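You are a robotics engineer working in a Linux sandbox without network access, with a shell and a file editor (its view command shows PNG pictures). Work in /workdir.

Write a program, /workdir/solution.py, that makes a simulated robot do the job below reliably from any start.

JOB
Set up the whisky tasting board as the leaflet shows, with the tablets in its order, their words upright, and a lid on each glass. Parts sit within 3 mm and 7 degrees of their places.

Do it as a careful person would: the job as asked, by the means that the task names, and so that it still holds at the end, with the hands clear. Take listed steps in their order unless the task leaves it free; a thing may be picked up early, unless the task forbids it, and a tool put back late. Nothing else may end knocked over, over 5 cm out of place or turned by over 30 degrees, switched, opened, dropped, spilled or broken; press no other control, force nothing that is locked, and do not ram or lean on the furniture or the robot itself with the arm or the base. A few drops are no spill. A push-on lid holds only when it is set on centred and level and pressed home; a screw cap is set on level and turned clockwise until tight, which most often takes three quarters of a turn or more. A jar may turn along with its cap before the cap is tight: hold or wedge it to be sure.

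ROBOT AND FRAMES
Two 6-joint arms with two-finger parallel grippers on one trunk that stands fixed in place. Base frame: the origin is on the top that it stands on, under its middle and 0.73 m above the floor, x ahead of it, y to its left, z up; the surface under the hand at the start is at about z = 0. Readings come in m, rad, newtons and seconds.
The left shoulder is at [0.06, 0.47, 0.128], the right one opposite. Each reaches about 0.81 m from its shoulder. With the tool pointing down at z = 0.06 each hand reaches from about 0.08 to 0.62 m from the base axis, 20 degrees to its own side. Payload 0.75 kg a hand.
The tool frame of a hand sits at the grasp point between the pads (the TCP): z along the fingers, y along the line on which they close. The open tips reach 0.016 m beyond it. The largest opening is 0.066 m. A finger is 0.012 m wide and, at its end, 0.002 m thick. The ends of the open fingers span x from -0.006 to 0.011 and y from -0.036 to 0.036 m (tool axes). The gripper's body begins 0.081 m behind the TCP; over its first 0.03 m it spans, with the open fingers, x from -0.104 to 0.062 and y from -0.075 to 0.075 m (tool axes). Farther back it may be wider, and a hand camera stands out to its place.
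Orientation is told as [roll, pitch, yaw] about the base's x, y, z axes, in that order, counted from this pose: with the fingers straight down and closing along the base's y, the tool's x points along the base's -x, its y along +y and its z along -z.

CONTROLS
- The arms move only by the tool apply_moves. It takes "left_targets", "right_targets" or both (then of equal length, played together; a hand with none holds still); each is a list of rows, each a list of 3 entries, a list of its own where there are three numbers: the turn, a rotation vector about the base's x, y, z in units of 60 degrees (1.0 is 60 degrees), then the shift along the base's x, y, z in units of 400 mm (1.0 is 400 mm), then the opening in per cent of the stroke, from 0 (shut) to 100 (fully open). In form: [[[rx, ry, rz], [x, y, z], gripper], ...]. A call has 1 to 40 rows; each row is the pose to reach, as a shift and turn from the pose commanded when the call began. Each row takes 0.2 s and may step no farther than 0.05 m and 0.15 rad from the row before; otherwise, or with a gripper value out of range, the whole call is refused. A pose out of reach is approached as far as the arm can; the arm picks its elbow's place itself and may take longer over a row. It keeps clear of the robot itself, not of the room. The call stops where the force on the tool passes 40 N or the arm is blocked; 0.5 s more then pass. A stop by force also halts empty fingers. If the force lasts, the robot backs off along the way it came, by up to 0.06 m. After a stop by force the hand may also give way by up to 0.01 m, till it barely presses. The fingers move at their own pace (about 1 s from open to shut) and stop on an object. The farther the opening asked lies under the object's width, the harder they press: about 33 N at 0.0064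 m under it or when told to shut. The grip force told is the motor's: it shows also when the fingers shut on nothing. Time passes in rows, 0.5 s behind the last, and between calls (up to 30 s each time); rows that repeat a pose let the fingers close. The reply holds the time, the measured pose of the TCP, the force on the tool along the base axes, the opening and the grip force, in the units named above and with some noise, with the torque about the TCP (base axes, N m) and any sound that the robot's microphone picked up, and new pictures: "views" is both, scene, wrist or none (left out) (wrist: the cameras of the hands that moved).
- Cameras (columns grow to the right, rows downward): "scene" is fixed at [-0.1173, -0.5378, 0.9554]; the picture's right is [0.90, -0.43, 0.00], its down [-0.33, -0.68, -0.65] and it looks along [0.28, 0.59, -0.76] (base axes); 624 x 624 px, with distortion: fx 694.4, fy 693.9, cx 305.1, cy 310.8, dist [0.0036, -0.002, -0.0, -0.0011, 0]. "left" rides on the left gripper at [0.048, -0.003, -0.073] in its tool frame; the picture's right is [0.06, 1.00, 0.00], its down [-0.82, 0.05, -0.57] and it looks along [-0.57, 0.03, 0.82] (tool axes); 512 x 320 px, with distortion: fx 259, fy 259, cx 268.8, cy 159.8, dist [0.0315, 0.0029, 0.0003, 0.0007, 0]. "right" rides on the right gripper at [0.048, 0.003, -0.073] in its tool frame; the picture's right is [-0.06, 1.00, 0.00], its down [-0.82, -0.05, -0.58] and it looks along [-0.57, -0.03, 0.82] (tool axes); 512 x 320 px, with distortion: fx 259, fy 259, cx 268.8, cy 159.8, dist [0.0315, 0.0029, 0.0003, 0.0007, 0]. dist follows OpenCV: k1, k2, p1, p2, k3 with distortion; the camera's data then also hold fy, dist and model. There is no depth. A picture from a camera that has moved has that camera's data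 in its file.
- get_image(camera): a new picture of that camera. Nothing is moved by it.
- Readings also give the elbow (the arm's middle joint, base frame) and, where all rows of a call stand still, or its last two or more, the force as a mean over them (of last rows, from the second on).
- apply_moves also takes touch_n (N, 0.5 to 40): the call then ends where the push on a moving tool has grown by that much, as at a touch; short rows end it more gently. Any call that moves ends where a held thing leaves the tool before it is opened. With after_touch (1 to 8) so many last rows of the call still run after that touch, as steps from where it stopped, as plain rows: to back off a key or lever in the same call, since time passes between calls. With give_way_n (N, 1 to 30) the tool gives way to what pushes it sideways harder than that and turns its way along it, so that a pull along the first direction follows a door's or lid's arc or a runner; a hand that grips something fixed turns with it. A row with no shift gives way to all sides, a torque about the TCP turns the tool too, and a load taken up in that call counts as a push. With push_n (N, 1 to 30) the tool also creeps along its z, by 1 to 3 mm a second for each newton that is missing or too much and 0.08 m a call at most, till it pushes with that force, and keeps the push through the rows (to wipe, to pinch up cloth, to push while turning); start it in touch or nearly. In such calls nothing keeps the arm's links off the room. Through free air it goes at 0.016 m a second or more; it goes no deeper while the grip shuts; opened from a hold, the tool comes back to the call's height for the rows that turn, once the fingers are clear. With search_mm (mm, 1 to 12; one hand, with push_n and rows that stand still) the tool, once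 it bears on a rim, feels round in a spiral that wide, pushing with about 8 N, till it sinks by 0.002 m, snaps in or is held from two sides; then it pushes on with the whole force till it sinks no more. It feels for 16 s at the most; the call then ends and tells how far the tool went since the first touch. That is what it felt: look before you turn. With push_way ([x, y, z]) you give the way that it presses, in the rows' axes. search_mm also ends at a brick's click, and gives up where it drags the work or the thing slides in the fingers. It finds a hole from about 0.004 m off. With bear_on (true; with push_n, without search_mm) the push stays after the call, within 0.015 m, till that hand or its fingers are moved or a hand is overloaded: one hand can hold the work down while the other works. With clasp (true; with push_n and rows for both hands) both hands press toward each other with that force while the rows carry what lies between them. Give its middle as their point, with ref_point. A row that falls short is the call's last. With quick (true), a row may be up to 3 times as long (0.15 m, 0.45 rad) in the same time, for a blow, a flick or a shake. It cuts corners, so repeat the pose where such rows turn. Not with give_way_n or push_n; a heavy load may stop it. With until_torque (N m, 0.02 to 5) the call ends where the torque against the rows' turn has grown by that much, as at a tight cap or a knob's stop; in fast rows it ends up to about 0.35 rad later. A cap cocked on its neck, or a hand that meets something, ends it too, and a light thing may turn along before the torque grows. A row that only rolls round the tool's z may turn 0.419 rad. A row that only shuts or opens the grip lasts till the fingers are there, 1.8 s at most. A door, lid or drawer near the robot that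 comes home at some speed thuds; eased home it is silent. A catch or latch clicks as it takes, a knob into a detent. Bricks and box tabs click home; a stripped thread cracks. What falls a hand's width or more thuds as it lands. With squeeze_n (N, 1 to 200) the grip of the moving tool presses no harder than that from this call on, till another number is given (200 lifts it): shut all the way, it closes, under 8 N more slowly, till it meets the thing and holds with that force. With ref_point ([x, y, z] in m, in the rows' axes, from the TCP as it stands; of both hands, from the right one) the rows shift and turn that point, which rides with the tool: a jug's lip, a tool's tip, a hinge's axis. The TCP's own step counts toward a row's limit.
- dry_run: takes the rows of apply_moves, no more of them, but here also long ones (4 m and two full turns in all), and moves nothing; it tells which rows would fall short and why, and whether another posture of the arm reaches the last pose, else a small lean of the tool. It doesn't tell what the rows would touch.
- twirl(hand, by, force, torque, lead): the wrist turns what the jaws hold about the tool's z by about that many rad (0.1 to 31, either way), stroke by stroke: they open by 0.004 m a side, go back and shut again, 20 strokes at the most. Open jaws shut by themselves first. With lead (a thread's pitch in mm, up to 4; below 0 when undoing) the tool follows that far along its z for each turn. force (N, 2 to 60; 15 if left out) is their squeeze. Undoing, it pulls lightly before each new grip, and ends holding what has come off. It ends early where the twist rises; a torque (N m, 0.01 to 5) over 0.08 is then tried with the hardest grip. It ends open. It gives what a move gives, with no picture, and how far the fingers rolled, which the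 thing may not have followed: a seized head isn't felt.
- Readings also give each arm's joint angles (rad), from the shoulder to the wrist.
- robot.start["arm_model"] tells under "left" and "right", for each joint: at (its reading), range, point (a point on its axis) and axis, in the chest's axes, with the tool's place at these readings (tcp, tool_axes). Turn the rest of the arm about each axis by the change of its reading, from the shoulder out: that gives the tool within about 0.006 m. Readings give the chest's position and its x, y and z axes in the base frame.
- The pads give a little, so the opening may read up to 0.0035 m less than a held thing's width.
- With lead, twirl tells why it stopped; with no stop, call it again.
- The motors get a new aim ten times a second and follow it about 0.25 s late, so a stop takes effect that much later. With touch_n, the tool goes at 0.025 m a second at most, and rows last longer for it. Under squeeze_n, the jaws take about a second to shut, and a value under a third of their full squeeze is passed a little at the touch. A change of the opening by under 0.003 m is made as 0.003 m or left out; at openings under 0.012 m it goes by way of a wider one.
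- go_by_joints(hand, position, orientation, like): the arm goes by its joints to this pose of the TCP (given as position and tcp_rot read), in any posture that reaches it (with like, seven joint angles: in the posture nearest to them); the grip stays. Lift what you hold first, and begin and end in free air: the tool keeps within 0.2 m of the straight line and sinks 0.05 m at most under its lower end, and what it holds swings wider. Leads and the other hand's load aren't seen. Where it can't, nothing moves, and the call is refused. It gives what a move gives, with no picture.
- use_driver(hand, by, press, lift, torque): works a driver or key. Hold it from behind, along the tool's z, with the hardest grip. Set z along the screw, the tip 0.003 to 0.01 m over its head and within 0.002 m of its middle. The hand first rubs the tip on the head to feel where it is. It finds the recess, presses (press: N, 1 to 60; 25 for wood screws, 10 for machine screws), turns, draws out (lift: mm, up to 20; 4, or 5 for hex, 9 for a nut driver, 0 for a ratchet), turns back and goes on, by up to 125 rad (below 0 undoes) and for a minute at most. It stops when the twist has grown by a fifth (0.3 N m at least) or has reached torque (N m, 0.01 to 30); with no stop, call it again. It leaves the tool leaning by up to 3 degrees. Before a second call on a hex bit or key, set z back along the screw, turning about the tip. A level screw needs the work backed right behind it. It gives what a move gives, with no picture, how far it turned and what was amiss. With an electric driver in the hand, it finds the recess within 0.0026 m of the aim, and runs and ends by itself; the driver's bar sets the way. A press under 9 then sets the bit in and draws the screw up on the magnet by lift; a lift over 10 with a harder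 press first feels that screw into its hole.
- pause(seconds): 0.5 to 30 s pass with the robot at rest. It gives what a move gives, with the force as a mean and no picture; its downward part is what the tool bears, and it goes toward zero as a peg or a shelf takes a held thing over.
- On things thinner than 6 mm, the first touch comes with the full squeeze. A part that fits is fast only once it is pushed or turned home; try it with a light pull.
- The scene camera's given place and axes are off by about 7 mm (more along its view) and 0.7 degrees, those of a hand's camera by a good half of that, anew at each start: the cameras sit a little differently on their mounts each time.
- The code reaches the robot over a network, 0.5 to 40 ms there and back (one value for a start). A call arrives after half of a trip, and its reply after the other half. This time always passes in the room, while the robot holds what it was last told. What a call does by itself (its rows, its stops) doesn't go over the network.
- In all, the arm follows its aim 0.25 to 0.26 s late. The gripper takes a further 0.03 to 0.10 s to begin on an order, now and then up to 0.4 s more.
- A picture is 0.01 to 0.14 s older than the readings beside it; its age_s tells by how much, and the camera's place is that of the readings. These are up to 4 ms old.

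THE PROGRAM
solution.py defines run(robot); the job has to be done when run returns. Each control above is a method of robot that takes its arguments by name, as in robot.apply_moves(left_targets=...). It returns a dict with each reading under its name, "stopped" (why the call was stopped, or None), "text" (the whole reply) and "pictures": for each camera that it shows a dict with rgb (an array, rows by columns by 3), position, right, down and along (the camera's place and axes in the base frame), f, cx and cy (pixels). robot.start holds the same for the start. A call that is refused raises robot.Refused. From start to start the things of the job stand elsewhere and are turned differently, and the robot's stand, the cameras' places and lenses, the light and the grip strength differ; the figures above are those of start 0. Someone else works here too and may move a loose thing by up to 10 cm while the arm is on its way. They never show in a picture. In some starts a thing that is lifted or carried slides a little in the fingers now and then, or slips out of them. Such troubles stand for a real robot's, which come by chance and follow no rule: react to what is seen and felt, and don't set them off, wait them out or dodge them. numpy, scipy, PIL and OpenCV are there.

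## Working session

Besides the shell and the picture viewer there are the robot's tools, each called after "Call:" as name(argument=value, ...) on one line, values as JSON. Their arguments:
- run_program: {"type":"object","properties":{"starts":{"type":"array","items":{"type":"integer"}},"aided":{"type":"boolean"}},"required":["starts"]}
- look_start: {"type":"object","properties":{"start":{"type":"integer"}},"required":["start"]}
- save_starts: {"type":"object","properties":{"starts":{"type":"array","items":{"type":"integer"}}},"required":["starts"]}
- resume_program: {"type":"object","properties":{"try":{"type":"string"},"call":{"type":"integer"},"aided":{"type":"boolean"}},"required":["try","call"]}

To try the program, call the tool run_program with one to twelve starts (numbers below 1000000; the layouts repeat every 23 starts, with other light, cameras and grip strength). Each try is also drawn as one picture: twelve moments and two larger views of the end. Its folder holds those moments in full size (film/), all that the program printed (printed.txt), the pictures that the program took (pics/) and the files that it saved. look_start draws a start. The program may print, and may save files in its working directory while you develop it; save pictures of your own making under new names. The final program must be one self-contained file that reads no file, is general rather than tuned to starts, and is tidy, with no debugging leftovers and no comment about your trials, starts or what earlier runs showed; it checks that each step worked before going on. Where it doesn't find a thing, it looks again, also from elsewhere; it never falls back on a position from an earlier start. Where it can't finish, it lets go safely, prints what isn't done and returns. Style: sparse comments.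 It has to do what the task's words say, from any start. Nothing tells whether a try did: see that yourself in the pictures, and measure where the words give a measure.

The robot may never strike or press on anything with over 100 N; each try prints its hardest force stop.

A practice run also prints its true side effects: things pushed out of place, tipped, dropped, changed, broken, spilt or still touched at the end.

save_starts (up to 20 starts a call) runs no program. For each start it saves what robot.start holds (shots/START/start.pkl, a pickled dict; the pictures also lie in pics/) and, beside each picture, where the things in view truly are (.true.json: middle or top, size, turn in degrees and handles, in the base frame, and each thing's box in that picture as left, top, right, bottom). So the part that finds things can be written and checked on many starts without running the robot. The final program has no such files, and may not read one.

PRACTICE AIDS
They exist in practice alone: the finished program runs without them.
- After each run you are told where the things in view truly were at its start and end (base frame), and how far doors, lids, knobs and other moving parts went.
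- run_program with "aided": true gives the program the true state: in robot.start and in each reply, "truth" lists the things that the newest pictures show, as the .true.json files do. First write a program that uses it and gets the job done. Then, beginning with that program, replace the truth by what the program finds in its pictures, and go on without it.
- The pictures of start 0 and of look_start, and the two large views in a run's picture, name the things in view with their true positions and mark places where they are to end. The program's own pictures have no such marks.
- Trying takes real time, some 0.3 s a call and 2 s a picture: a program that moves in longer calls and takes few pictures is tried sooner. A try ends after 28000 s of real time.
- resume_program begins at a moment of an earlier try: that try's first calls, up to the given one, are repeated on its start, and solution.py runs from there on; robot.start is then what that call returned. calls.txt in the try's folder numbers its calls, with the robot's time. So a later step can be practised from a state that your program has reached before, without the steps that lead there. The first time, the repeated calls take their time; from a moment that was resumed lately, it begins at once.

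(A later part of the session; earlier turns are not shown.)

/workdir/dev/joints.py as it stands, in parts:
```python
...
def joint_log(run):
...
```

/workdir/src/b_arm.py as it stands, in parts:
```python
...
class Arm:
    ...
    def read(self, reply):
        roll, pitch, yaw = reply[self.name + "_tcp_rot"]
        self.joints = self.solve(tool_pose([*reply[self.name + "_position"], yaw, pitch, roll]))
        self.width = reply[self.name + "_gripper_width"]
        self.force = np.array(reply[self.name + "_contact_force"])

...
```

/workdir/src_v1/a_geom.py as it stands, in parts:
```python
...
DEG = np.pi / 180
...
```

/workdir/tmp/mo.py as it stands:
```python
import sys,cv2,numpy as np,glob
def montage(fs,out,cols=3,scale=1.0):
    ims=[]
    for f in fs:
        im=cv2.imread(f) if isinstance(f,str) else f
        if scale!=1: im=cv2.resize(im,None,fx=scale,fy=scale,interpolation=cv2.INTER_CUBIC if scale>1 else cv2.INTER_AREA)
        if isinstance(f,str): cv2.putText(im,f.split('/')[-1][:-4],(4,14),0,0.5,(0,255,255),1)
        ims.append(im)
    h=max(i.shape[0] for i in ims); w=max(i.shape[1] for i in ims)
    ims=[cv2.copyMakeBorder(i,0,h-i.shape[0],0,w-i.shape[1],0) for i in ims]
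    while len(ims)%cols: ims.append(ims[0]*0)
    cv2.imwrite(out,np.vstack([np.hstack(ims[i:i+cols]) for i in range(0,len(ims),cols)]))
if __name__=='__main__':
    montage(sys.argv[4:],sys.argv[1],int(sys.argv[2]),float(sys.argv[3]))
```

Call:
run_program(starts=[3,9,18,47])

```text
start 3: the program ran to its end; ended at 1251 s after 610 calls; force stops 0; side effects: none; picture: runs/012_start3/film.png
truly, at the start (base frame, m): tasting board middle [0.37, 0.177, 0.012], turned -89.0 degrees; nosing glass middle [0.096, 0.194, 0.063], turned 102.0 degrees; nosing lid middle [0.245, 0.089, 0.013], turned 88.0 degrees; yellow tablet middle [0.213, 0.27, 0.027], turned -90.0 degrees; nosing glass middle [0.486, 0.428, 0.063], turned -5.0 degrees; nosing lid middle [0.06, 0.097, 0.013], turned 44.0 degrees; red tablet middle [0.213, 0.2, 0.027], turned -90.0 degrees; nosing glass middle [0.223, -0.007, 0.063], turned 84.0 degrees; nosing lid middle [0.116, -0.074, 0.013], turned 170.0 degrees; blue tablet middle [0.213, 0.34, 0.027], turned -90.0 degrees; little jug middle [0.143, 0.105, 0.034], turned 80.0 degrees; perished seal middle [0.408, -0.49, 0.004], turned 90.0 degrees; optic top middle [0.408, -0.41, 0.01], turned 90.0 degrees; sight glass middle [0.408, -0.33, 0.026], turned 90.0 degrees; new seal middle [0.278, -0.49, 0.004], turned 90.0 degrees; optic leaflet middle [0.577, -0.37, 0.133], turned -90.0 degrees
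truly, at the end (base frame, m): tasting board middle [0.37, 0.177, 0.012], turned -89.0 degrees; nosing glass middle [0.096, 0.194, 0.063], turned 102.0 degrees; nosing lid middle [0.245, 0.089, 0.013], turned 88.0 degrees; yellow tablet middle [0.257, 0.305, 0.003], turned -86.0 degrees; nosing glass middle [0.486, 0.428, 0.063], turned -5.0 degrees; nosing lid middle [0.06, 0.097, 0.013], turned 44.0 degrees; red tablet middle [0.213, 0.2, 0.027], turned -90.0 degrees; nosing glass middle [0.223, -0.007, 0.063], turned 84.0 degrees; nosing lid middle [0.116, -0.074, 0.013], turned 170.0 degrees; blue tablet middle [0.213, 0.34, 0.027], turned -90.0 degrees; little jug middle [0.143, 0.105, 0.034], turned 80.0 degrees; optic top middle [0.408, -0.41, 0.01], turned 90.0 degrees; sight glass middle [0.408, -0.33, 0.026], turned 90.0 degrees; new seal middle [0.278, -0.49, 0.004], turned 90.0 degrees; perished seal middle [0.408, -0.49, 0.004], turned 90.0 degrees; optic leaflet middle [0.577, -0.37, 0.133], turned -90.0 degrees

start 9: the program ran to its end; ended at 569 s after 328 calls; force stops 0; side effects: none; picture: runs/012_start9/film.png
truly, at the start (base frame, m): tasting board middle [0.359, 0.205, 0.012], turned -89.0 degrees; nosing glass middle [0.331, 0.457, 0.028], turned -113.0 degrees; nosing lid middle [0.199, 0.217, 0.013], turned 76.0 degrees; yellow tablet middle [0.263, 0.32, 0.027], turned -90.0 degrees; nosing glass middle [0.385, 0.49, 0.063], turned 128.0 degrees; nosing lid middle [0.127, 0.26, 0.013], turned 84.0 degrees; red tablet middle [0.263, 0.25, 0.027], turned -90.0 degrees; nosing glass middle [0.49, -0.064, 0.063], turned -4.0 degrees; nosing lid middle [0.477, 0.141, 0.013], turned 163.0 degrees; blue tablet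 middle [0.263, 0.39, 0.027], turned -90.0 degrees; little jug middle [0.31, -0.069, 0.034], turned -20.0 degrees; perished seal middle [0.458, -0.44, 0.004], turned 90.0 degrees; optic top middle [0.458, -0.36, 0.01], turned 90.0 degrees; sight glass middle [0.458, -0.28, 0.026], turned 90.0 degrees; optic leaflet middle [0.627, -0.32, 0.133], turned -90.0 degrees; corked nut middle [0.458, -0.21, 0.021], turned 90.0 degrees
truly, at the end (base frame, m): tasting board middle [0.359, 0.205, 0.012], turned -89.0 degrees; nosing glass middle [0.34, 0.477, 0.028], turned -115.0 degrees; nosing lid middle [0.199, 0.217, 0.013], turned 76.0 degrees; yellow tablet middle [0.37, 0.404, 0.003], turned -1.0 degrees; nosing glass middle [0.385, 0.49, 0.063], turned 128.0 degrees; nosing lid middle [0.127, 0.26, 0.013], turned 84.0 degrees; red tablet middle [0.263, 0.25, 0.027], turned -90.0 degrees; nosing glass middle [0.49, -0.064, 0.063], turned -4.0 degrees; nosing lid middle [0.477, 0.141, 0.013], turned 163.0 degrees; blue tablet middle [0.263, 0.39, 0.027], turned -90.0 degrees; little jug middle [0.31, -0.069, 0.034], turned -20.0 degrees; new seal middle [0.328, -0.44, 0.004], turned 90.0 degrees; perished seal middle [0.458, -0.44, 0.004], turned 90.0 degrees; optic top middle [0.458, -0.36, 0.01], turned 90.0 degrees; sight glass middle [0.458, -0.28, 0.026], turned 90.0 degrees; optic leaflet middle [0.627, -0.32, 0.133], turned -90.0 degrees

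start 18: the program ran to its end; ended at 463 s after 259 calls; force stops 0; side effects: none; picture: runs/012_start18/film.png
truly, at the start (base frame, m): tasting board middle [0.35, 0.134, 0.012], turned 96.0 degrees; nosing glass middle [0.294, 0.365, 0.063], turned 30.0 degrees; nosing lid middle [0.073, 0.228, 0.013], turned -112.0 degrees; yellow tablet middle [0.213, 0.27, 0.027], turned -90.0 degrees; nosing glass middle [0.41, 0.412, 0.063], turned 41.0 degrees; nosing lid middle [0.382, -0.175, 0.013], turned 34.0 degrees; red tablet middle [0.213, 0.2, 0.027], turned -90.0 degrees; nosing glass middle [0.171, 0.111, 0.063], turned -157.0 degrees; nosing lid middle [0.117, -0.094, 0.013], turned 137.0 degrees; blue tablet middle [0.213, 0.34, 0.027], turned -90.0 degrees; little jug middle [0.28, -0.104, 0.034], turned 119.0 degrees; scrap tray middle [0.278, -0.235, 0.011], turned -90.0 degrees; tasting board leaflet middle [0.577, 0.16, 0.133], turned -90.0 degrees; corked nut middle [0.408, -0.26, 0.021], turned 90.0 degrees; sight glass middle [0.408, -0.33, 0.026], turned 90.0 degrees
truly, at the end (base frame, m): tasting board middle [0.351, 0.133, 0.012], turned 96.0 degrees; nosing glass middle [0.294, 0.365, 0.063], turned 30.0 degrees; nosing lid middle [0.073, 0.228, 0.013], turned -112.0 degrees; yellow tablet middle [0.352, 0.007, 0.024], turned -87.0 degrees; nosing glass middle [0.41, 0.412, 0.063], turned 41.0 degrees; nosing lid middle [0.382, -0.175, 0.013], turned 34.0 degrees; red tablet middle [0.213, 0.2, 0.027], turned -90.0 degrees; nosing glass middle [0.171, 0.111, 0.063], turned -157.0 degrees; nosing lid middle [0.117, -0.094, 0.013], turned 137.0 degrees; blue tablet middle [0.213, 0.34, 0.027], turned -90.0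 degrees; little jug middle [0.28, -0.104, 0.034], turned 119.0 degrees; optic top middle [0.408, -0.41, 0.01], turned 90.0 degrees; new seal middle [0.278, -0.49, 0.004], turned 90.0 degrees; sight glass middle [0.408, -0.33, 0.026], turned 90.0 degrees; perished seal middle [0.408, -0.49, 0.004], turned 90.0 degrees; optic leaflet middle [0.577, -0.37, 0.133], turned -90.0 degrees

start 47: the program ran to its end; ended at 474 s after 309 calls; force stops 0; side effects: none; picture: runs/012_start47/film.png
truly, at the start (base frame, m): tasting board middle [0.368, 0.138, 0.012], turned -80.0 degrees; nosing glass middle [0.301, 0.393, 0.063], turned -37.0 degrees; nosing lid middle [0.231, 0.093, 0.013], turned -97.0 degrees; yellow tablet middle [0.213, 0.27, 0.027], turned -90.0 degrees; nosing glass middle [0.466, 0.427, 0.063], turned -158.0 degrees; nosing lid middle [0.141, 0.133, 0.013], turned 126.0 degrees; red tablet middle [0.213, 0.2, 0.027], turned -90.0 degrees; nosing glass middle [0.412, -0.113, 0.063], turned 133.0 degrees; nosing lid middle [0.171, 0.018, 0.013], turned 20.0 degrees; blue tablet middle [0.213, 0.34, 0.027], turned -90.0 degrees; little jug middle [0.23, -0.088, 0.034], turned 79.0 degrees; scrap tray middle [0.278, -0.235, 0.011], turned -90.0 degrees; corked nut middle [0.408, -0.26, 0.021], turned 90.0 degrees; tasting board leaflet middle [0.577, 0.16, 0.133], turned -90.0 degrees; sight glass middle [0.408, -0.33, 0.026], turned 90.0 degrees
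truly, at the end (base frame, m): tasting board middle [0.368, 0.138, 0.012], turned -80.0 degrees; nosing glass middle [0.301, 0.393, 0.063], turned -37.0 degrees; nosing lid middle [0.231, 0.093, 0.013], turned -97.0 degrees; yellow tablet middle [0.26, 0.245, 0.003], turned -81.0 degrees; nosing glass middle [0.466, 0.427, 0.063], turned -158.0 degrees; nosing lid middle [0.141, 0.133, 0.013], turned 126.0 degrees; red tablet middle [0.213, 0.2, 0.027], turned -90.0 degrees; nosing glass middle [0.412, -0.113, 0.063], turned 133.0 degrees; nosing lid middle [0.171, 0.018, 0.013], turned 20.0 degrees; blue tablet middle [0.213, 0.34, 0.027], turned -90.0 degrees; little jug middle [0.23, -0.088, 0.034], turned 79.0 degrees; optic top middle [0.408, -0.41, 0.01], turned 90.0 degrees; sight glass middle [0.408, -0.33, 0.026], turned 90.0 degrees; perished seal middle [0.408, -0.49, 0.004], turned 90.0 degrees; optic leaflet middle [0.577, -0.37, 0.133], turned -90.0 degrees; corked nut middle [0.408, -0.26, 0.021], turned 90.0 degrees
```

```bash
cd /workdir; for s in 3 9 18 47; do echo == $s; sed -n '/MOVE/,$p' runs/012_start$s/notes.txt | grep -v '^[0-9]* $' | cut -c1-260 | head -60 | awk '/TROUBLE/{print;exit}1'; done
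```

```text
== 3
68 MOVE yellow tablet left 1.22 pitch -0.00 0.03 from [218.63 270.06   5.89] to [332.56 301.     9.  ] True
71 refit yellow tablet [0.96, 0.96] 48 [-0.  -0.1  0.4  1.   0.3 -1.6] 
73   step 4.00 [-0.6 -0.8  0.1 -0.9  1.  12.8] [ 0.9 -1.4  3.7] 0.00
74   step 4.00 [-0.9 -1.1 -0.1  0.7 -0.3  9.6] [-0.5 -0.9  2.5] 0.00
75   step 4.00 [-0.8 -1.  -0.1  0.1  0.2  4.8] [0.4 0.3 3.1] 0.00
76   step 4.00 [-0.9 -1.  -0.2  0.5 -0.2  1.7] [ 1.  -0.8  3.1] 0.00
77   step 1.70 [-0.8 -1.  -0.2 -0.3  0.5 -1. ] [ 0.7 -0.6  3.2] 0.00
78   step 0.00 [-0.8 -1.  -0.2 -0.4  0.5 -1.5] [0.4 0.  3.3] 0.00
79   step 0.00 [-0.7 -0.9 -0.2 -0.4  0.8 -2.1] [-0.7  0.9  1.8] 0.00
80   step 0.00 [-1.  -1.1  0.4 -0.1 -0.7 -2. ] [ 1.5 -1.3  2.2] 0.00
81   step 0.00 [-1.  -1.1  0.1 -0.2 -0.5 -2. ] [ 0.6 -0.7  1.1] 0.00
82   step 0.00 [-1.  -1.1 -0.1  0.  -0.3 -2. ] [ 0.9 -1.5  0.1] 0.00
83 refit yellow tablet [1.0, 1.0] 41 [ 0.  -0.  -0.2  0.1 -0.1 -0.4] 
83 bias [-0.1  0.   0.  -0.  -0.   0.1] in tool [-1.   1.   0.   0.6  0.7 -1.7]
84 gripped 43.10 18.40 [-0.8 -1.1 -0.1 -0.1  0.3 -1.8]
85 in hand yellow tablet 1.00 14 [ 0.1  0.  -0.3  0.   0.1  0. ] | slid 0.80 29 [ -0.1 -23.3  -0.    6.3  -0.1  -3.9] 43.10
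87 in hand yellow tablet 0.73 29 [-0.  -0.   0.1  0.3 -0.  -0.4] | slid 1.00 39 [ 0.5 22.8  0.3 -6.   0.9  3.7] 43.10
89 in hand yellow tablet 1.00 39 [-0.  -0.1 -0.2 -0.2 -0.1  0.5] | slid 0.74 58 [  0.3 -16.9   0.1   4.1  -0.3  -9.5] 43.10
89 board [0.92, 0.92] 153 [ 0.  -0.  -0.   0.5 -0.  -0.3] 
91   step 3.00 [-0.6 -0.8  0.3 -0.1 -0.5 27.9] [ 1.1 -0.5  3.3] 0.00
92   step 3.00 [-0.5 -0.8  0.1 -0.  -0.4 24.2] [ 1.1 -0.2  2.6] 0.00
93   step 3.00 [-0.5 -0.8  0.2  0.5  0.2 21.5] [ 1.2 -1.6  2.1] 0.00
94   step 0.00 [-0.5 -0.7  0.2 -0.1  0.5 21. ] [ 2.  -0.4  2.5] 0.00
95   step 0.00 [-0.5 -0.7  0.1 -0.2  0.2 21.1] [ 0.9 -0.7  2.6] 0.10
96 in hand yellow tablet 1.00 39 [ 0.3  0.2 -0.   0.   0.1 -0.2] | slid 0.84 57 [  0.5 -16.8   0.2   3.7   0.2  -8.6] 43.10
96 board [0.87, 0.87] 135 [ 0.  -0.1 -0.1  0.5  0.1 -0. ] 
97   step 0.00 [  0.2 -17.3   0.3   1.8   0.3  11.6] [0.5 0.3 1.5] 0.00
98   step 0.00 [  0.4 -16.9   0.2   0.4   0.8  11.3] [-0.2  0.9  1.8] 0.00
99   step 0.00 [  0.5 -16.7   0.   -1.3   0.7  10.3] [-1.4  1.2  1.7] 0.00
100   step 0.00 [  0.6 -16.8   0.   -0.7   0.3  10.2] [-0.5  0.4  1.2] 0.00
101   step 0.00 [  0.6 -16.8   0.   -0.7   0.3  10.2] [-0.2  0.5  2.5] 0.00
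102   step 0.00 [  0.3 -17.1  -0.1   0.9  -0.5  10.4] [ 2.3 -1.2  2. ] 0.20
103   step 0.00 [  0.4 -17.1  -0.1   0.3  -0.1  10.4] [1.2 0.7 0. ] 0.00
104   step 2.00 [  0.4 -17.1  -0.1   0.3  -0.1  10.4] [ 1.5 -0.3  2.7] 2.00
105   step 2.00 [  0.4 -17.   -0.    0.9  -0.6   8.2] [ 1.4 -0.2  2.9] 0.00
106   step 2.00 [  0.4 -17.   -0.1   0.7  -0.5   6.2] [ 1.1 -1.2  9.6] 0.00
107   step 2.00 [  0.2 -17.1  -0.1   0.9  -0.7   5.9] [ 2.1 -1.5 11.6] 1.70
108   step 2.00 [  0.2 -17.3   0.1   1.9  -1.    5.4] [ 0.8  0.  14.6] 3.20
110 in hand yellow tablet 0.72 40 [ 1.2  3.4  0.6 -0.7  1.  -3.7] | slid 0.85 41 [-0.9  5.9 -0.7 -0.4  0.6 -8.6] 43.10
110 DOWN 5.43 3.23 [ -0.8 -11.5  -0.6   1.7  -0.3  -3.3] [ 2.2 -1.5  3.6]
112 in hand yellow tablet 0.55 56 [ 0.4 -1.  -1.4  0.   0.1  1.2] | slid 0.69 61 [ -0.  -28.1   1.2  30.2  -0.8  -4.3] 43.10
112 board [0.85, 0.85] 164 [ 0.   0.  -0.   0.4  0.3 -0.4] 
114   step 3.00 [-0.1 -0.6  0.  -0.2 -0.1 26.2] [-2.   1.5  1.3] 0.00
115   step 3.00 [-0.3 -0.9  0.   1.5 -0.9 23.8] [-0.4 -0.2  1.4] 0.00
116   step 2.80 [-0.2 -0.8  0.1  0.8 -0.2 21.5] [ 1.5 -1.5  3.3] 0.00
117   step 0.00 [ 0.1 -0.4  0.1 -0.1  0.8 20.3] [-1.5  1.1  0.7] 0.00
118   step 0.00 [ 0.3 -0.3  0.4 -0.4  0.8 19.9] [-0.7  0.1  1.3] 0.00
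119   step 0.00 [ 0.2 -0.4  0.2 -0.2  0.9 19.8] [-2.   0.8  1.2] 0.00
120   step 0.00 [ 0.  -0.7  0.2  0.9 -0.2 19.1] [ 1.2 -1.3  2.5] 0.00
121   step 0.00 [ 0.1 -0.6  0.2  0.5 -0.3 19.1] [3.1 0.5 0. ] 0.00
122   step 0.00 [ 0.1 -0.6  0.2  0.4 -0.2 19.2] [ 1.2 -0.5  1.2] 0.10
123   step 0.00 [ 0.2 -0.3  0.3 -1.5  0.5 18.4] [ 2.5 -0.6  1.2] 0.00
124   step 0.00 [ 0.2 -0.3  0.3 -1.5  0.3 18.4] [-1.3  0.   0.6] 0.00
125   step 0.00 [ 0.1 -0.4  0.2 -1.   0.1 18.2] [-0.1  0.5  0.9] 0.00
126   step 0.00 [-0.1 -0.5  0.  -0.7 -0.1 18. ] [-1.1  0.8  1.8] 0.00
127   step 0.00 [-0.1 -0.5  0.  -0.7 -0.1 18. ] [-1.7  0.6  1.2] 0.00
128   step 0.00 [-0.1 -0.5  0.  -0.7 -0.1 18. ] [-1.3  0.   0.5] 0.00
129   step 0.00 [-0.5 -0.8 -0.1  0.9 -0.8 17.2] [-0.7  0.7  0.2] 0.00
130   step 0.00 [-0.6 -0.8  0.1  1.4 -0.2 17.2] [ 1.6 -0.6  1.7] 0.00
131   step 0.00 [-0.4 -0.4  0.1  0.1  0.6 18. ] [-1.   0.   0.5] 0.80
== 9
68 MOVE yellow tablet left 1.29 pitch 0.00 0.00 from [263.92 321.44   4.52] to [317.9  331.02   9.  ] True
71 refit yellow tablet [0.96, 0.96] 48 [-0.  -0.1 -0.7  0.7  0.1 -0.6] 
73   step 4.00 [-0.2 -0.5 -0.1  0.4 -0.2 12.8] [ 0.5 -0.7  3.7] 0.00
74   step 4.00 [-0.2 -0.6 -0.  -0.7  0.7  8.9] [ 0.1 -0.5  3.4] 0.00
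75   step 4.00 [-0.2 -0.6 -0.1  0.1  0.4  4.4] [ 0.6 -0.5  2.2] 0.00
76   step 4.00 [-0.1 -0.6 -0.1 -0.   0.2 -0. ] [ 1.8 -0.8  3.4] 0.00
77 refit yellow tablet [1.0, 1.0] 37 [-0.   0.  -0.2  0.2  0.   0.3] 
77 bias [-0.  -0.1  0.1  0.1 -0.  -0. ] in tool [-0.1  0.6  0.1  0.2 -0.  -0.5]
78 gripped 43.10 22.00 [-0.1 -0.5 -0.1 -0.1  0.1 -0.6]
79 in hand yellow tablet 1.00 14 [-0.   0.   0.1  0.1 -0.   0. ] | slid 0.91 29 [ -0.1 -23.3   0.3   8.2  -0.   -7.1] 43.10
81 in hand yellow tablet 0.45 29 [-0.1 -0.1  0.4  0.7  0.  -0.8] | slid 0.50 64 [ -1.4  -6.5   0.1   1.5  -2.8 -17.1] 43.10
83 in hand yellow tablet 0.32 64 [ 0.5 -1.  -0.2  3.4  1.   0. ] | slid 0.74 54 [-1.5 -8.   0.1 13.6 -1.7  0.3] 43.10
83 board [0.94, 0.94] 141 [ 0.  -0.  -0.   0.9 -0.  -0.1] 
85   step 3.00 [-0.2 -0.6  0.3  0.7  0.5 26. ] [-1.4  1.   0.8] 1.80
86   step 3.00 [-0.3 -0.9  0.2  2.  -0.2 24.3] [1.  0.  2.1] 0.00
87   step 3.00 [-0.1 -0.5  0.2  1.2 -0.1 21.9] [1.1 0.1 2.2] 0.00
88   step 0.90 [ 0.1 -0.3  0.2 -0.1  0.1 21.2] [ 1.  -0.3  1.2] 0.00
89 in hand yellow tablet 0.71 53 [-0.3 -0.1 -0.   0.  -0.1  0.4] | slid 0.60 64 [  0.7  -3.3  -0.2  -2.7   2.3 -15.4] 43.10
89 board [0.82, 0.82] 118 [ 0.1 -0.  -0.1  1.2 -0.1 -0.1] 
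90   step 3.00 [-0.1 -0.3  0.3 -0.4 -0.4 19.2] [ 0.8 -0.7  2.8] 0.00
91   step 1.20 [-0.  -0.3  0.2 -0.3 -0.2 17.8] [ 2.1 -0.9  2.1] 0.00
92   step 2.00 [-0.1 -0.3  0.3 -0.6  0.  15.6] [1.9 1.  2.8] 0.00
93   step 2.00 [-0.3 -0.5  0.2 -0.1 -0.5 13. ] [ 0.8 -0.3  2.5] 0.00
94   step 2.00 [-0.2 -0.5  0.1  0.6 -0.4 11.4] [0.5 0.1 1.8] 0.00
95   step 2.00 [-0.3 -0.5  0.2  0.5 -0.4  9.2] [ 2.  -1.4  2.2] 0.00
96   step 2.00 [-0.3 -0.6  0.2  0.5 -0.1  7.1] [ 1.4 -0.4  1.4] 0.00
97   step 2.00 [-0.3 -0.5  0.2  0.8 -0.2  5.2] [1.8 0.  2.5] 0.00
98   step 2.00 [-0.3 -0.6  0.2  1.1 -0.3  4. ] [ 1.8 -0.4  2.1] 0.00
99   step 2.00 [-0.3 -0.6  0.3  0.4  0.2  2.7] [ 1.9 -0.5  2.4] 0.00
100   step 2.00 [-0.2 -0.4  0.2  0.5 -0.2 -0.4] [ 1.9 -0.9  2.4] 0.00
101   step 2.00 [-0.1 -0.5  0.1  0.7 -0.9 -2.9] [ 1.4 -1.2  3.2] 0.00
102   step 1.10 [-0.1 -0.3  0.1  0.6 -0.4 -4.1] [ 0.7 -0.7  2.1] 0.00
104 in hand yellow tablet 0.64 33 [ 0.1 -0.2  0.1  0.3  0.  -0.1] | slid 0.46 48 [  2.1  -2.   -0.5  -2.6   3.6 -13.2] 43.10
104 DOWN -4.08 0.00 [-0.  -0.6  0.1  1.1 -0.4 -4.5] [0.5 0.8 2.1]
106 in hand yellow tablet 0.72 54 [-0.1  0.1 -0.1 -0.3 -0.  -0. ] | slid 0.74 54 [-0.6 -0.1  0.1 -0.4 -0.1 -1. ] 43.10
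106 board [0.89, 0.87] 116 [ 0.   0.  -0.  -0.   0.2 -0.1] 
108   step 3.00 [-0.  -0.5  0.1  0.6  0.3 27.7] [2.4 0.3 2.1] 0.00
109   step 3.00 [ 0.  -0.4  0.2 -0.   0.2 25.6] [ 1.3 -0.1  2. ] 0.00
110   step 3.00 [ 0.  -0.4  0.2  0.5 -0.2 22.3] [1.5 0.3 2.5] 0.00
111   step 1.30 [ 0.2 -0.1  0.2 -0.3  0.5 20.1] [-1.1  0.7  1.9] 0.00
112   step 0.00 [ 0.2 -0.1  0.2 -1.1 -0.2 19. ] [ 2.7 -0.6  2.5] 0.00
113   step 0.00 [ 0.1 -0.3  0.1 -0.7 -0.3 18.6] [ 1.4 -0.6  2.8] 0.00
114   step 0.00 [ 0.1 -0.3  0.1 -0.7 -0.3 18.6] [-2.3  0.8  1.6] 0.00
115   step 0.00 [ 0.1 -0.1  0.1 -1.1 -0.3 18.3] [-1.3  0.2  2.4] 0.00
116   step 0.00 [-0.2 -0.5  0.1  0.9 -0.2 17.3] [ 1.6 -0.4  2.8] 0.00
117   step 0.00 [-0.2 -0.5  0.1  0.9 -0.2 17.3] [ 0.6 -1.3  1.1] 0.00
118   step 0.00 [-0.2 -0.5  0.1  0.9 -0.2 17.3] [ 2.3 -0.8  0.4] 0.00
119   step 0.00 [ 0.1 -0.1  0.1 -0.5  0.5 18.2] [-1.5  1.1  0.1] 0.90
120   step 0.00 [ 0.1 -0.1  0.1 -0.5  0.5 18.2] [0.9 0.6 0.5] 0.00
121   step 0.00 [ 0.1 -0.1  0.1 -0.5  0.5 18.2] [ 0.5 -0.2  1.8] 0.00
122   step 0.00 [-0.1 -0.1  0.1 -0.7 -0.3 18.2] [ 2.  -0.7  1.6] 0.00
123   step 0.00 [-0.1 -0.2  0.1 -0.3 -0.6 17.8] [ 2.4 -0.8  3.3] 0.00
124   step 0.00 [-0.1 -0.4  0.2  0.2 -0.2 17.3] [4.  0.1 2.1] 0.00
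125 in hand yellow tablet 0.73 53 [ 0.   0.1 -0.  -0.  -0.   0. ] | slid 0.60 64 [  0.8  -3.   -0.2  -2.7   2.3 -15.3] 43.10
125 board [0.92, 0.92] 109 [ 0.1 -0.   0.1  0.   0.2  0.1] 
126   step 2.00 [ 0.  -0.3  0.1 -0.3  0.  15.6] [ 1.7 -0.7  1.5] 0.00
127   step 2.00 [-0.  -0.6  0.1  0.4  0.2 14.4] [ 2.2 -1.3  2.5] 0.00
128   step 2.00 [ 0.1 -0.5  0.1  0.3  0.2 12.4] [-0.9  0.2  2.9] 0.00
129   step 2.00 [ 0.1 -0.6  0.1  0.9 -0.  11.4] [ 2.2 -0.2  2.4] 0.00
130   step 2.00 [ 0.1 -0.7  0.2  1.5 -0.2  8.8] [ 2.4 -0.7  1.8] 0.00
== 18
69 MOVE yellow tablet left 2.70 pitch 0.00 -0.06 from [219.3  271.33   6.31] to [410.77  15.57   9.  ] True
72 refit yellow tablet [0.94, 0.92] 48 [-0.   0.   0.8  0.1 -0.2 -0.8] 
74   step 4.00 [ 0.2  0.3 -0.3 -0.3 -0.4 12.5] [0.9 0.5 2.9] 0.00
75   step 4.00 [ 0.4  0.5  0.1 -0.6  0.   8.2] [ 0.5 -0.5  3.3] 0.00
76   step 4.00 [ 0.4  0.4  0.2 -0.3 -0.9  3.7] [-0.5 -0.9  3.1] 0.00
77   step 3.70 [ 0.4  0.4  0.3 -0.4  0.2 -0.3] [-0.5 -0.6  3. ] 0.00
78   step 0.00 [ 0.4  0.5  0.1  0.3  0.7 -0.5] [-1.   1.1  2.8] 0.00
79   step 0.00 [ 0.4  0.5  0.1  0.2  0.8 -0.7] [-1.1  0.9  1. ] 0.00
80   step 0.00 [ 0.4  0.5  0.1  0.2  0.8 -0.7] [0.  1.  0.4] 0.00
81   step 0.00 [ 0.   0.4  0.3  0.3 -0.6 -0.9] [1.3 0.1 3.6] 0.00
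82   step 0.00 [ 0.1  0.4  0.1  0.  -0.1 -1.3] [ 1.1 -0.5  1.4] 0.00
83 refit yellow tablet [1.0, 1.0] 39 [-0.   0.  -0.3 -0.4 -0.1  0.4] 
83 bias [-0.8  0.2  0.2 -0.  -0.4 -0.3] in tool [-0.1  0.3  0.4 -0.2  0.1 -1.7]
84 gripped 43.00 18.40 [ 0.1  0.4  0.1  0.  -0.1 -1.3]
85 in hand yellow tablet 1.00 14 [ 0.   0.   0.1  0.   0.  -0. ] | slid 0.63 33 [ -0.3  24.5  -0.1 -11.2  -0.  -10.5] 43.00
87 in hand yellow tablet 0.49 29 [ 0.  -0.   0.1  0.2 -0.   0.2] | slid 1.00 39 [  0.3 -25.4  -0.1  11.6  -0.1  10.1] 43.00
89 in hand yellow tablet 0.95 39 [-0.5  0.1  0.1 -0.  -0.1  0.1] | slid 0.70 57 [-2.  17.   0.2 -3.9 -0.1 -8.3] 43.00
89 board [0.9, 0.9] 124 [ 0.   0.   0.  -0.3 -0.3  0.5] 
91   step 3.00 [ 0.9  0.9  0.1 -0.9  1.4 20.6] [ 7.2 -8.9  1.9] 0.00
92   step 0.00 [ 0.6  0.7 -0.  -0.2  0.3 20.5] [ 7.  -8.6  0. ] 0.00
93 in hand yellow tablet 0.97 39 [-0.5 -0.7 -0.2  0.2 -0.1 -0.1] | slid 0.75 56 [-1.2 16.2 -0.1 -3.4  0.5 -8. ] 43.00
93 board [0.87, 0.87] 121 [-0.   0.1  0.  -0.4 -0.2  0.2] 
94   step 1.70 [ 0.1 -0.  -0.2  0.1 -0.1 18.7] [ 8.6 -9.2  0.8] 0.00
95   step 2.00 [ 0.1 -0.  -0.2  0.1 -0.1 17.8] [ 2.  -1.2  0.2] 0.00
96   step 2.00 [-0.3 -0.3 -0.2  1.2 -1.7 17.4] [ 5.7 -6.3  1. ] 1.60
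97   step 2.00 [-0.3 -0.5 -0.2  1.9 -2.2 17.4] [ 5.8 -6.7  1.5] 3.60
98   step 2.00 [ 0.1 -0.1 -0.3 -0.4 -0.1  8.8] [ 7.3 -9.7  0.1] 0.00
99   step 2.00 [ 0.3 -0.  -0.2 -0.4  0.5  4.7] [  7.8 -10.4   1. ] 0.00
100   step 2.00 [ 0.2 -0.  -0.2 -0.2  0.1  4.7] [ 5.4 -6.3  1.1] 2.00
101   step 2.00 [ 0.2 -0.  -0.2 -0.4  0.5  1.5] [ 7.4 -9.2 -0.2] 0.00
102   step 2.00 [ 0.1 -0.2 -0.2 -0.4  0.5 -0.2] [ 6.5 -8.2  4.8] 0.00
103   step 2.00 [-0.1 -0.3 -0.2 -0.1  0.  -0.2] [ 5.8 -7.1  6.4] 1.90
105 in hand yellow tablet 1.00 14 [-0.1 -0.  -0.2  0.  -0.  -0. ] | slid 0.77 36 [ -1.3  20.9  -2.2  -8.    1.  -10.1] 43.00
105 DOWN -0.25 1.93 [-1.7 20.4 -2.4 -7.2 -0.8 -4.6] [-4.9  7.5 -2.7]
107 in hand yellow tablet 0.71 57 [-0.4 -3.5  2.5  3.8 -1.5  1. ] | slid 0.72 62 [  0.2  -0.7   2.5  -1.9  -0.9 -12.7] 43.00
107 board [0.87, 0.87] 161 [-0.   0.  -0.   0.1 -1.5  0.3] 
109   step 0.00 [ 1.   1.2 -0.1 -1.1  1.  18.3] [ 0.6 -2.4 -1.6] 0.50
110   step 0.00 [ 0.6  1.  -0.3 -0.4 -0.1 18.3] [ 2.  -2.8 -1.5] 0.00
111   step 0.00 [ 0.4  1.   0.  -0.1 -0.7 18.3] [ 4.2 -8.2 -0.7] 0.00
112   step 0.00 [ 0.4  0.9  0.   0.3 -0.5 18.2] [ 3.1 -5.  -1.7] 0.00
113   step 0.00 [ 0.6  0.9  0.   0.  -0.1 17.8] [ 6.8 -9.8 -0.5] 0.00
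114 in hand yellow tablet 0.70 56 [ 0.3 -0.  -0.   0.4  0.1  2.1] | slid 0.74 64 [ 0.  -5.1  0.1 13.5  1.5  7.9] 43.00
114 board [0.7, 0.7] 127 [0.  0.  0.1 0.  0.5 0.6] 
115   step 3.00 [ 1.5 -3.9 -0.1  4.5  0.9 21.8] [ 4.1 -5.9 -0.8] 0.00
116   step 3.00 [ 2.1 -3.6 -0.1  0.8  2.  18.8] [ 5.3 -7.5  0.9] 0.00
117   step 0.80 [ 2.  -3.5 -0.  -1.2  1.3 17.7] [-0.6  1.8 -1.2] 0.00
118   step 0.00 [ 1.7 -3.6 -0.1 -0.7 -0.2 17.7] [-0.3  0.1 -1. ] 0.00
119   step 0.00 [ 1.6 -3.7 -0.1 -0.3 -0.5 17.7] [ 1.5 -3.3 -0.9] 0.10
120   step 0.00 [ 1.6 -3.7 -0.1  0.2 -0.2 17.5] [-1.9  2.3 -2.6] 0.00
121   step 2.00 [ 1.6 -3.7 -0.1  0.2 -0.2 17.5] [-1.5  2.5 -0.8] 2.00
122   step 2.00 [ 1.3 -3.8 -0.   1.2 -0.8 17.9] [ 1.2 -2.1 -0.1] 4.30
123   step 2.00 [ 1.1 -3.9  0.2  1.7 -1.5 17.8] [ 2.2 -2.9  0.7] 6.30
124   step 2.00 [ 0.9 -4.   0.3  2.1 -2.1 17.3] [ 2.7 -4.9  1. ] 7.70
125   step 2.00 [ 0.9 -4.   0.3  1.6 -1.9 15.4] [ 2.8 -5.1  1.9] 0.00
126   step 2.00 [ 1.3 -4.1  0.1  0.9 -0.4 13.6] [ 2.2 -3.4  2.4] 0.00
127   step 2.00 [ 1.3 -4.1 -0.   0.9 -0.4 13.6] [ 1.5 -1.2  2.4] 2.00
128   step 2.00 [ 1.3 -4.1 -0.   0.9 -0.5 13.6] [-1.5  0.6  2.8] 4.00
129   step 2.00 [ 1.1 -4.1 -0.1  0.9 -1.1 13.6] [ 1.1 -0.9  1. ] 6.00
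130   step 2.00 [ 1.1 -4.2  0.1  0.8 -1.4 13.6] [ 2.3 -4.1 10.3] 8.00
132 in hand yellow tablet 0.47 48 [ 0.2 -0.  -0.2  0.2 -0.4  1.6] | slid 0.83 36 [ -0.7   5.8   0.   -6.3  -0.2 -18.2] 43.00
== 47
69 MOVE yellow tablet left 1.31 pitch -0.00 -0.02 from [215.54 268.01   5.24] to [310.66 252.8    9.  ] True
72 refit yellow tablet [0.98, 0.98] 48 [ 0.  -0.1  1.3  0.6  0.1 -1. ] 
74   step 4.00 [-0.7 -0.9  0.3  0.6  0.3 12.6] [ 0.6 -1.5  2.4] 0.00
75   step 4.00 [-0.7 -1.   0.2  0.5  0.8  8.9] [0.4 0.2 3.3] 0.00
76   step 4.00 [-0.7 -0.8  0.2 -0.6 -1.5  5.1] [ 0.4 -0.8  3. ] 0.00
77   step 4.00 [-0.8 -0.9  0.4 -0.4 -0.7  1.2] [-0.2 -0.9  2.6] 0.00
78   step 1.20 [-0.8 -0.9  0.4 -0.1 -0.2 -0.3] [ 0.1 -0.5  2.3] 0.00
79 refit yellow tablet [1.0, 1.0] 40 [-0.   0.  -0.4  0.1  0.2  0.2] 
79 bias [-0.6 -0.2  0.1  0.1 -0.3  0.1] in tool [-0.8  0.9  0.8  0.4  1.  -0.9]
80 gripped 43.20 17.60 [-0.8 -1.   0.1  0.2  0.2 -0.7]
81 in hand yellow tablet 1.00 14 [ 0.  -0.  -0.1 -0.   0.  -0. ] | slid 0.86 30 [  0.2 -23.4   0.1   6.4   0.   -3.8] 43.20
83 in hand yellow tablet 0.72 30 [ 0.3 -0.  -0.9  1.   0.  -1.1] | slid 0.65 64 [ -0.5  -0.6   0.1  -4.6  -1.8 -14.4] 43.20
85 in hand yellow tablet 0.55 64 [-0.5  2.9 -0.1 -0.1 -0.2  1.2] | slid 0.61 64 [ 2.4 -4.  -0.3 -0.7  2.3 -7.2] 43.20
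85 board [0.88, 0.88] 151 [ 0.  -0.   0.1  0.5  0.4  0.1] 
87   step 3.00 [ 0.1 -0.7  0.1 -0.4 -0.  22.1] [ 4.4 -2.   0.3] 0.00
88   step 1.10 [ 0.1 -0.8  0.1 -0.  -0.3 21.9] [ 2.2 -1.9  0.5] 0.90
89   step 0.90 [ 0.  -0.9  0.   0.3 -0.3 21.1] [ 3.5 -2.2  1.2] 0.00
90   step 0.00 [ 0.1 -0.8 -0.  -0.2 -0.1 21.2] [ 0.4 -0.7 -0.6] 0.20
91 in hand yellow tablet 0.36 36 [ 0.  -0.2  0.1  1.5  0.2 -0.8] | slid 0.56 64 [-0.5  0.2  0.3 -5.9 -1.8  5.5] 43.20
91 board [0.83, 0.83] 132 [0.  0.  0.  0.4 0.1 0.3] 
92   step 3.00 [-1.3 -1.4  0.3 -0.8 -0.2 24.3] [ 2.1 -0.9  1.1] 0.00
93   step 3.00 [-1.4 -1.8  0.4  0.8 -0.9 23.6] [ 2.3 -0.3  2.7] 2.30
94   step 3.00 [-1.4 -2.   0.4  1.  -0.8 22.2] [ 1.4 -0.7  2.2] 0.00
95   step 3.00 [-1.4 -2.   0.1  0.9 -0.4 18.7] [0.  0.6 2. ] 0.00
96   step 0.70 [-1.4 -1.8  0.  -1.   0.5 17.3] [1.2 0.  1.2] 0.00
97   step 0.00 [-1.2 -1.7 -0.  -1.   0.5 17.1] [-0.4  0.1  1.1] 0.00
98   step 0.00 [-1.3 -1.7 -0.  -1.2  0.6 16.8] [-2.6  1.3  1.3] 0.00
99   step 0.00 [-1.7 -2.  -0.   0.3 -0.2 16.3] [-0.3  0.8  2.7] 0.00
100   step 2.00 [-1.8 -2.3  0.1  1.9 -1.  15.8] [ 0.6 -1.1  2.6] 1.50
101   step 2.00 [-1.9 -2.4  0.1  2.  -0.9 14.2] [ 0.7 -0.7  3. ] 0.00
102   step 2.00 [-1.7 -2.2  0.1  1.1 -0.2 12.5] [ 0.3 -0.4  2.1] 0.00
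103   step 2.00 [-1.6 -2.   0.1 -0.2  0.1 11.2] [ 0.9 -0.3  3.7] 0.00
104   step 2.00 [-1.6 -2.   0.  -0.6 -0.8  9.4] [ 0.7 -0.2  1.8] 0.00
105   step 2.00 [-1.5 -1.8  0.1 -0.7 -0.5  7.2] [ 0.8 -0.8  2.5] 0.00
106   step 2.00 [-1.5 -1.8  0.1 -0.4  0.   4.9] [ 0.9 -0.5  2.7] 0.00
107   step 2.00 [-1.4 -1.9  0.1 -0.1 -0.1  4.4] [ 2.1 -0.9  9.1] 1.50
108   step 2.00 [-1.6 -2.2  0.3  1.1 -0.1  3.8] [ 1.6 -1.2  9.3] 3.00
109   step 2.00 [-1.6 -2.4  0.3  2.  -0.2  3.2] [ 3.  -0.3 10.8] 4.30
111 in hand yellow tablet 0.78 36 [0.1 0.2 0.3 1.4 0.2 0.2] | slid 0.83 48 [  0.8   0.6   0.3   0.2   0.1 -13.1] 43.20
111 DOWN 3.15 4.29 [-0.8 -1.7  0.3  1.2  0.8 -9.9] [ 1.5  0.1 -0.4]
113 in hand yellow tablet 0.61 64 [ 0.9 -2.7 -0.8  3.6  1.9  3.1] | slid 0.55 64 [ -1.4  11.5  -0.6 -13.2  -1.4  -2.9] 43.20
113 board [0.89, 0.89] 147 [ 0.  -0.  -0.   0.6  0.3  0.3] 
115   step 3.00 [-0.2 -0.7  0.3  0.9 -0.7 27.3] [ 0.2 -0.9  2. ] 0.00
116   step 3.00 [-0.  -0.7  0.3  1.1 -0.2 24.9] [ 0.  -0.5  2.2] 0.00
117   step 3.00 [-0.  -0.7  0.3  1.2 -0.3 22.9] [ 1.1 -1.1  2.7] 0.00
118   step 1.90 [ 0.1 -0.5  0.1  0.2  0.2 20.8] [ 1.6 -0.9  2.4] 0.00
119 in hand yellow tablet 0.61 64 [-0.5  3.  -0.1 -0.1 -0.   0.9] | slid 0.93 64 [ -1.3   3.2  -0.1  -1.   -2.7 -24.8] 43.20
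119 board [0.9, 0.9] 131 [ 0.  -0.   0.1  0.5  0.4  0.2] 
120   step 0.00 [-1.1  2.7 -0.  -1.1 -1.1 -4.7] [ 1.8 -1.7  0.8] 0.00
121   step 0.00 [-1.1  2.8 -0.  -0.7 -0.  -4.8] [ 0.6 -0.3  2.7] 0.00
122   step 0.00 [-1.   2.9  0.  -0.7  0.1 -5.4] [-1.7  0.4  1.8] 0.00
123   step 0.00 [-1.3  2.9 -0.2 -0.5  0.  -5.3] [ 1.1 -0.6  3.6] 0.10
124   step 0.00 [-1.3  2.9 -0.2  0.1 -0.2 -5.5] [-0.2  0.3  1.9] 0.00
126 in hand yellow tablet 0.83 36 [-2.2  1.1  0.5 -0.9 -4.2  5.7] | slid 0.85 48 [-1.6  4.7  0.4 -4.  -2.7 -2.6] 43.20
126 DOWN -5.47 0.00 [-2.9  7.6  0.2 -4.  -2.8 -8.1] [ 0.5 -1.5  1.9]
128 in hand yellow tablet 0.43 36 [-0.  -0.4 -0.6  0.4  0.2 -1.3] | slid 0.88 33 [  1.6 -15.5  -0.4  32.8   3.7  -2. ] 43.20
128 board [0.94, 0.94] 194 [ 0.  -0.   0.   0.4  0.3  0.2] 
130   step 3.00 [-0.1 -0.9  0.2  1.4 -1.1 26.9] [-0.4  0.1  1.8] 2.00
131   step 3.00 [ 0.1 -0.7  0.2  1.2 -1.1 24.6] [ 0.6 -0.7  3.2] 0.00
132   step 3.00 [ 0.2 -0.5  0.4 -0.8  0.1 21.6] [ 0.8 -0.7  2.3] 0.00
```

```bash
cd /workdir && cat > tmp/j4.py <<'E'
exec(open('dev/lib.py').read());exec(open('dev/joints.py').read())
J=joint_log(sys.argv[1])[sys.argv[4] if sys.argv[4:] else 'left']
print('call rows | dcmd | dq | lead')
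for e in J:
    if int(sys.argv[2])<=e['i']<=int(sys.argv[3]):
        f=lambda v:' '.join('%5.2f'%x for x in v/DEG)
        print(e['i'],'%2d'%e['n'],'|',f(e['c']-e['c0']),'|',f(e['q']-e['q0']),'|',f(e['c']-e['q']))
print(e['q']/DEG)
E
python3 tmp/j4.py 012_start9 106 132;python3 tmp/j4.py 012_start18 88 104
```

```text
call rows | dcmd | dq | lead
106  1 |  0.00  0.00  0.00  0.00  0.00  0.00 |  0.01  0.01 -0.08  0.00  0.07 -0.01 |  0.10 -1.83 -0.18 -0.19 -0.02 -0.01
107  3 |  0.10  2.89  1.50 -0.10 -1.78  0.71 |  0.12  0.39  0.98 -0.03 -1.59  0.47 |  0.08  0.67  0.34 -0.26 -0.21  0.22
108  1 | -0.27  0.27  0.25  0.16 -0.01 -0.37 | -0.01  0.21  0.38  0.01 -0.17  0.02 | -0.18  0.73  0.22 -0.11 -0.05 -0.17
109  1 | -0.07  0.26  0.24 -0.00 -0.41 -0.01 | -0.02  0.18  0.22 -0.04 -0.29 -0.03 | -0.23  0.81  0.23 -0.07 -0.17 -0.15
110  1 | -0.02  0.26  0.23 -0.01 -0.50  0.25 | -0.05  0.41  0.08  0.01 -0.48  0.02 | -0.21  0.67  0.39 -0.09 -0.20  0.09
111  1 | -0.02  0.11  0.09  0.03 -0.09 -0.20 |  0.03  0.33  0.12  0.04 -0.08  0.03 | -0.26  0.45  0.36 -0.10 -0.20 -0.14
112  1 | -0.02  0.00 -0.00 -0.22 -0.09  0.20 | -0.12  0.01  0.22 -0.07 -0.25 -0.06 | -0.15  0.43  0.14 -0.25 -0.05  0.11
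113  1 |  0.22 -0.00  0.00  0.00 -0.18  0.16 |  0.01 -0.05  0.07  0.01 -0.19  0.11 |  0.06  0.49  0.06 -0.26 -0.04  0.16
114  1 |  0.08  0.00 -0.00  0.01 -0.11  0.11 |  0.00  0.00  0.00  0.00  0.00  0.00 |  0.14  0.49  0.06 -0.25 -0.15  0.28
115  1 |  0.08  0.00 -0.00  0.01 -0.11  0.11 | -0.00  0.05  0.04 -0.03  0.02  0.01 |  0.22  0.44  0.03 -0.21 -0.28  0.38
116  1 |  0.11  0.00 -0.00  0.00 -0.18  0.17 |  0.19  0.10 -0.10 -0.01 -0.34  0.38 |  0.14  0.33  0.13 -0.19 -0.12  0.17
117  1 | -0.17 -0.00  0.00  0.21  0.41 -0.30 |  0.00  0.00  0.00  0.00  0.00  0.00 | -0.04  0.33  0.13  0.01  0.29 -0.13
118  1 | -0.06 -0.00  0.00  0.03  0.19 -0.12 |  0.00  0.00  0.00  0.00  0.00  0.00 | -0.09  0.33  0.13  0.04  0.48 -0.25
119  1 | -0.06 -0.00 -0.00  0.03  0.19 -0.12 | -0.05  0.02 -0.01  0.07  0.42 -0.22 | -0.10  0.32  0.15  0.00  0.24 -0.15
120  1 | -0.00  0.00  0.00 -0.22 -0.36  0.23 |  0.00  0.00  0.00  0.00  0.00  0.00 | -0.10  0.32  0.15 -0.22 -0.12  0.08
121  1 | -0.00 -0.00  0.00 -0.04 -0.13  0.05 |  0.00  0.00  0.00  0.00  0.00  0.00 | -0.11  0.32  0.15 -0.26 -0.25  0.12
122  1 | -0.00  0.00  0.00 -0.04 -0.13  0.05 | -0.05 -0.01  0.02 -0.13 -0.04  0.03 | -0.06  0.33  0.13 -0.18 -0.35  0.14
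123  1 |  0.20 -0.00  0.00  0.01 -0.11  0.12 |  0.00  0.00  0.01 -0.03 -0.13  0.00 |  0.14  0.32  0.12 -0.14 -0.32  0.25
124  1 |  0.08 -0.00 -0.00  0.22 -0.01  0.07 |  0.01 -0.06  0.10  0.11 -0.25 -0.05 |  0.21  0.39  0.02 -0.03 -0.08  0.38
125  1 |  0.00  0.00  0.00  0.00  0.00  0.00 |  0.00  0.00  0.00  0.00  0.00  0.00 |  0.21  0.39  0.02 -0.03 -0.08  0.38
126  1 |  0.00  0.18  0.14  0.02 -0.27  0.04 | -0.01  0.06  0.25  0.03 -0.30  0.02 |  0.22  0.51 -0.08 -0.03 -0.05  0.40
127  1 |  0.02  0.18  0.14  0.00 -0.38  0.10 |  0.01 -0.03  0.15  0.09 -0.39  0.06 |  0.23  0.72 -0.09 -0.11 -0.03  0.44
128  1 | -0.17  0.18  0.14 -0.01 -0.27 -0.01 | -0.02  0.27  0.05  0.01 -0.20 -0.04 |  0.08  0.63 -0.00 -0.13 -0.11  0.47
129  1 | -0.04  0.19  0.14 -0.01 -0.29  0.00 | -0.05  0.12 -0.04  0.06 -0.19 -0.01 |  0.09  0.69  0.17 -0.19 -0.20  0.49
130  1 | -0.00  0.19  0.14  0.00 -0.32  0.05 |  0.05  0.23  0.14 -0.05 -0.50  0.03 |  0.03  0.65  0.17 -0.14 -0.02  0.52
131  1 | -0.03  0.19  0.13  0.03 -0.19 -0.20 | -0.01  0.16  0.17 -0.03 -0.21  0.05 |  0.01  0.68  0.13 -0.08 -0.00  0.26
132  1 |  0.01  0.19  0.13  0.01 -0.30  0.24 | -0.01  0.19  0.04  0.04 -0.22 -0.05 |  0.03  0.68  0.22 -0.11 -0.09  0.55
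[ -7.11 -14.29  92.41  -2.77 102.09  -4.32]
call rows | dcmd | dq | lead
88 21 | -0.08 66.80 -101.58 -1.54 36.98 -6.18 | -0.18 67.56 -104.04 -1.33 37.93 -6.87 | -0.25 -1.87  2.41  0.33 -2.09  0.14
89  1 |  0.00  0.00  0.00  0.00  0.00  0.00 |  0.00  0.00  0.00  0.00  0.00  0.00 | -0.25 -1.87  2.41  0.33 -2.09  0.14
90  2 | -0.32 -1.61  3.17  0.74 -2.69  0.06 | -0.32 -0.19  1.94  0.66 -1.78  0.11 | -0.25 -3.30  3.64  0.42 -3.01  0.09
91  1 | -0.01 -0.20  0.85  0.00 -0.69 -0.00 | -0.02 -0.22  1.80  0.04 -1.15 -0.07 | -0.24 -3.28  2.69  0.38 -2.55  0.16
92  1 | -0.01  0.00 -0.00 -0.00 -0.33 -0.01 | -0.00 -0.13  0.25 -0.01 -0.50  0.10 | -0.25 -3.15  2.44  0.38 -2.37  0.05
93  1 |  0.00  0.00  0.00  0.00  0.00  0.00 | -0.01  0.06  0.08 -0.00 -0.14 -0.01 | -0.24 -3.20  2.36  0.39 -2.23  0.06
94  1 |  0.00 -0.04  0.40  0.00 -0.36  0.01 |  0.00 -0.02  0.24  0.00 -0.21  0.01 | -0.24 -3.22  2.52  0.38 -2.38  0.05
95  1 |  0.00 -0.04  0.46  0.00 -0.42  0.01 |  0.00 -0.02  0.21  0.00 -0.19  0.01 | -0.24 -3.24  2.77  0.38 -2.61  0.06
96  1 |  0.00 -0.04  0.45  0.00 -0.42  0.01 | -0.02  0.02  0.04  0.00 -0.52 -0.02 | -0.22 -3.29  3.17  0.38 -2.50  0.08
97  1 |  0.00 -0.03  0.45  0.00 -0.41  0.01 | -0.00  0.16 -0.32  0.07  0.05 -0.00 | -0.22 -3.48  3.94  0.31 -2.97  0.09
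98  1 |  0.00 -0.04  0.45  0.00 -0.42  0.01 | -0.04 -0.44  2.50 -0.03 -1.52  0.02 | -0.17 -3.08  1.90  0.33 -1.87  0.08
99  1 |  0.00 -0.00  0.38  0.00 -0.38  0.01 |  0.02  0.20  0.40  0.06 -0.38 -0.07 | -0.19 -3.29  1.88  0.28 -1.87  0.15
100  1 | -0.04  0.01  0.37 -0.00 -0.48 -0.15 |  0.02  0.00 -0.01 -0.05 -0.09  0.01 | -0.25 -3.28  2.26  0.33 -2.25 -0.01
101  1 |  0.00  0.01  0.37  0.00 -0.37  0.00 |  0.00 -0.15  0.89  0.00 -0.75  0.02 | -0.25 -3.13  1.73  0.33 -1.88 -0.03
102  1 | -0.03  0.83  0.34 -0.00 -0.46 -0.02 | -0.02 -0.28  0.86  0.04 -0.73 -0.00 | -0.26 -2.02  1.22  0.29 -1.61 -0.04
103  1 | -0.03  0.03  0.33 -0.00 -0.46 -0.03 | -0.01 -0.12  0.24  0.02 -0.32 -0.02 | -0.28 -1.87  1.31  0.27 -1.74 -0.05
104  1 | -0.00 -0.84 -0.67  0.00  0.57 -0.00 | -0.04  0.26 -1.51  0.04  0.97  0.03 | -0.24 -2.97  2.15  0.23 -2.14 -0.09
[ -8.47 -16.47  95.26  -0.75 102.07 -10.23]
```

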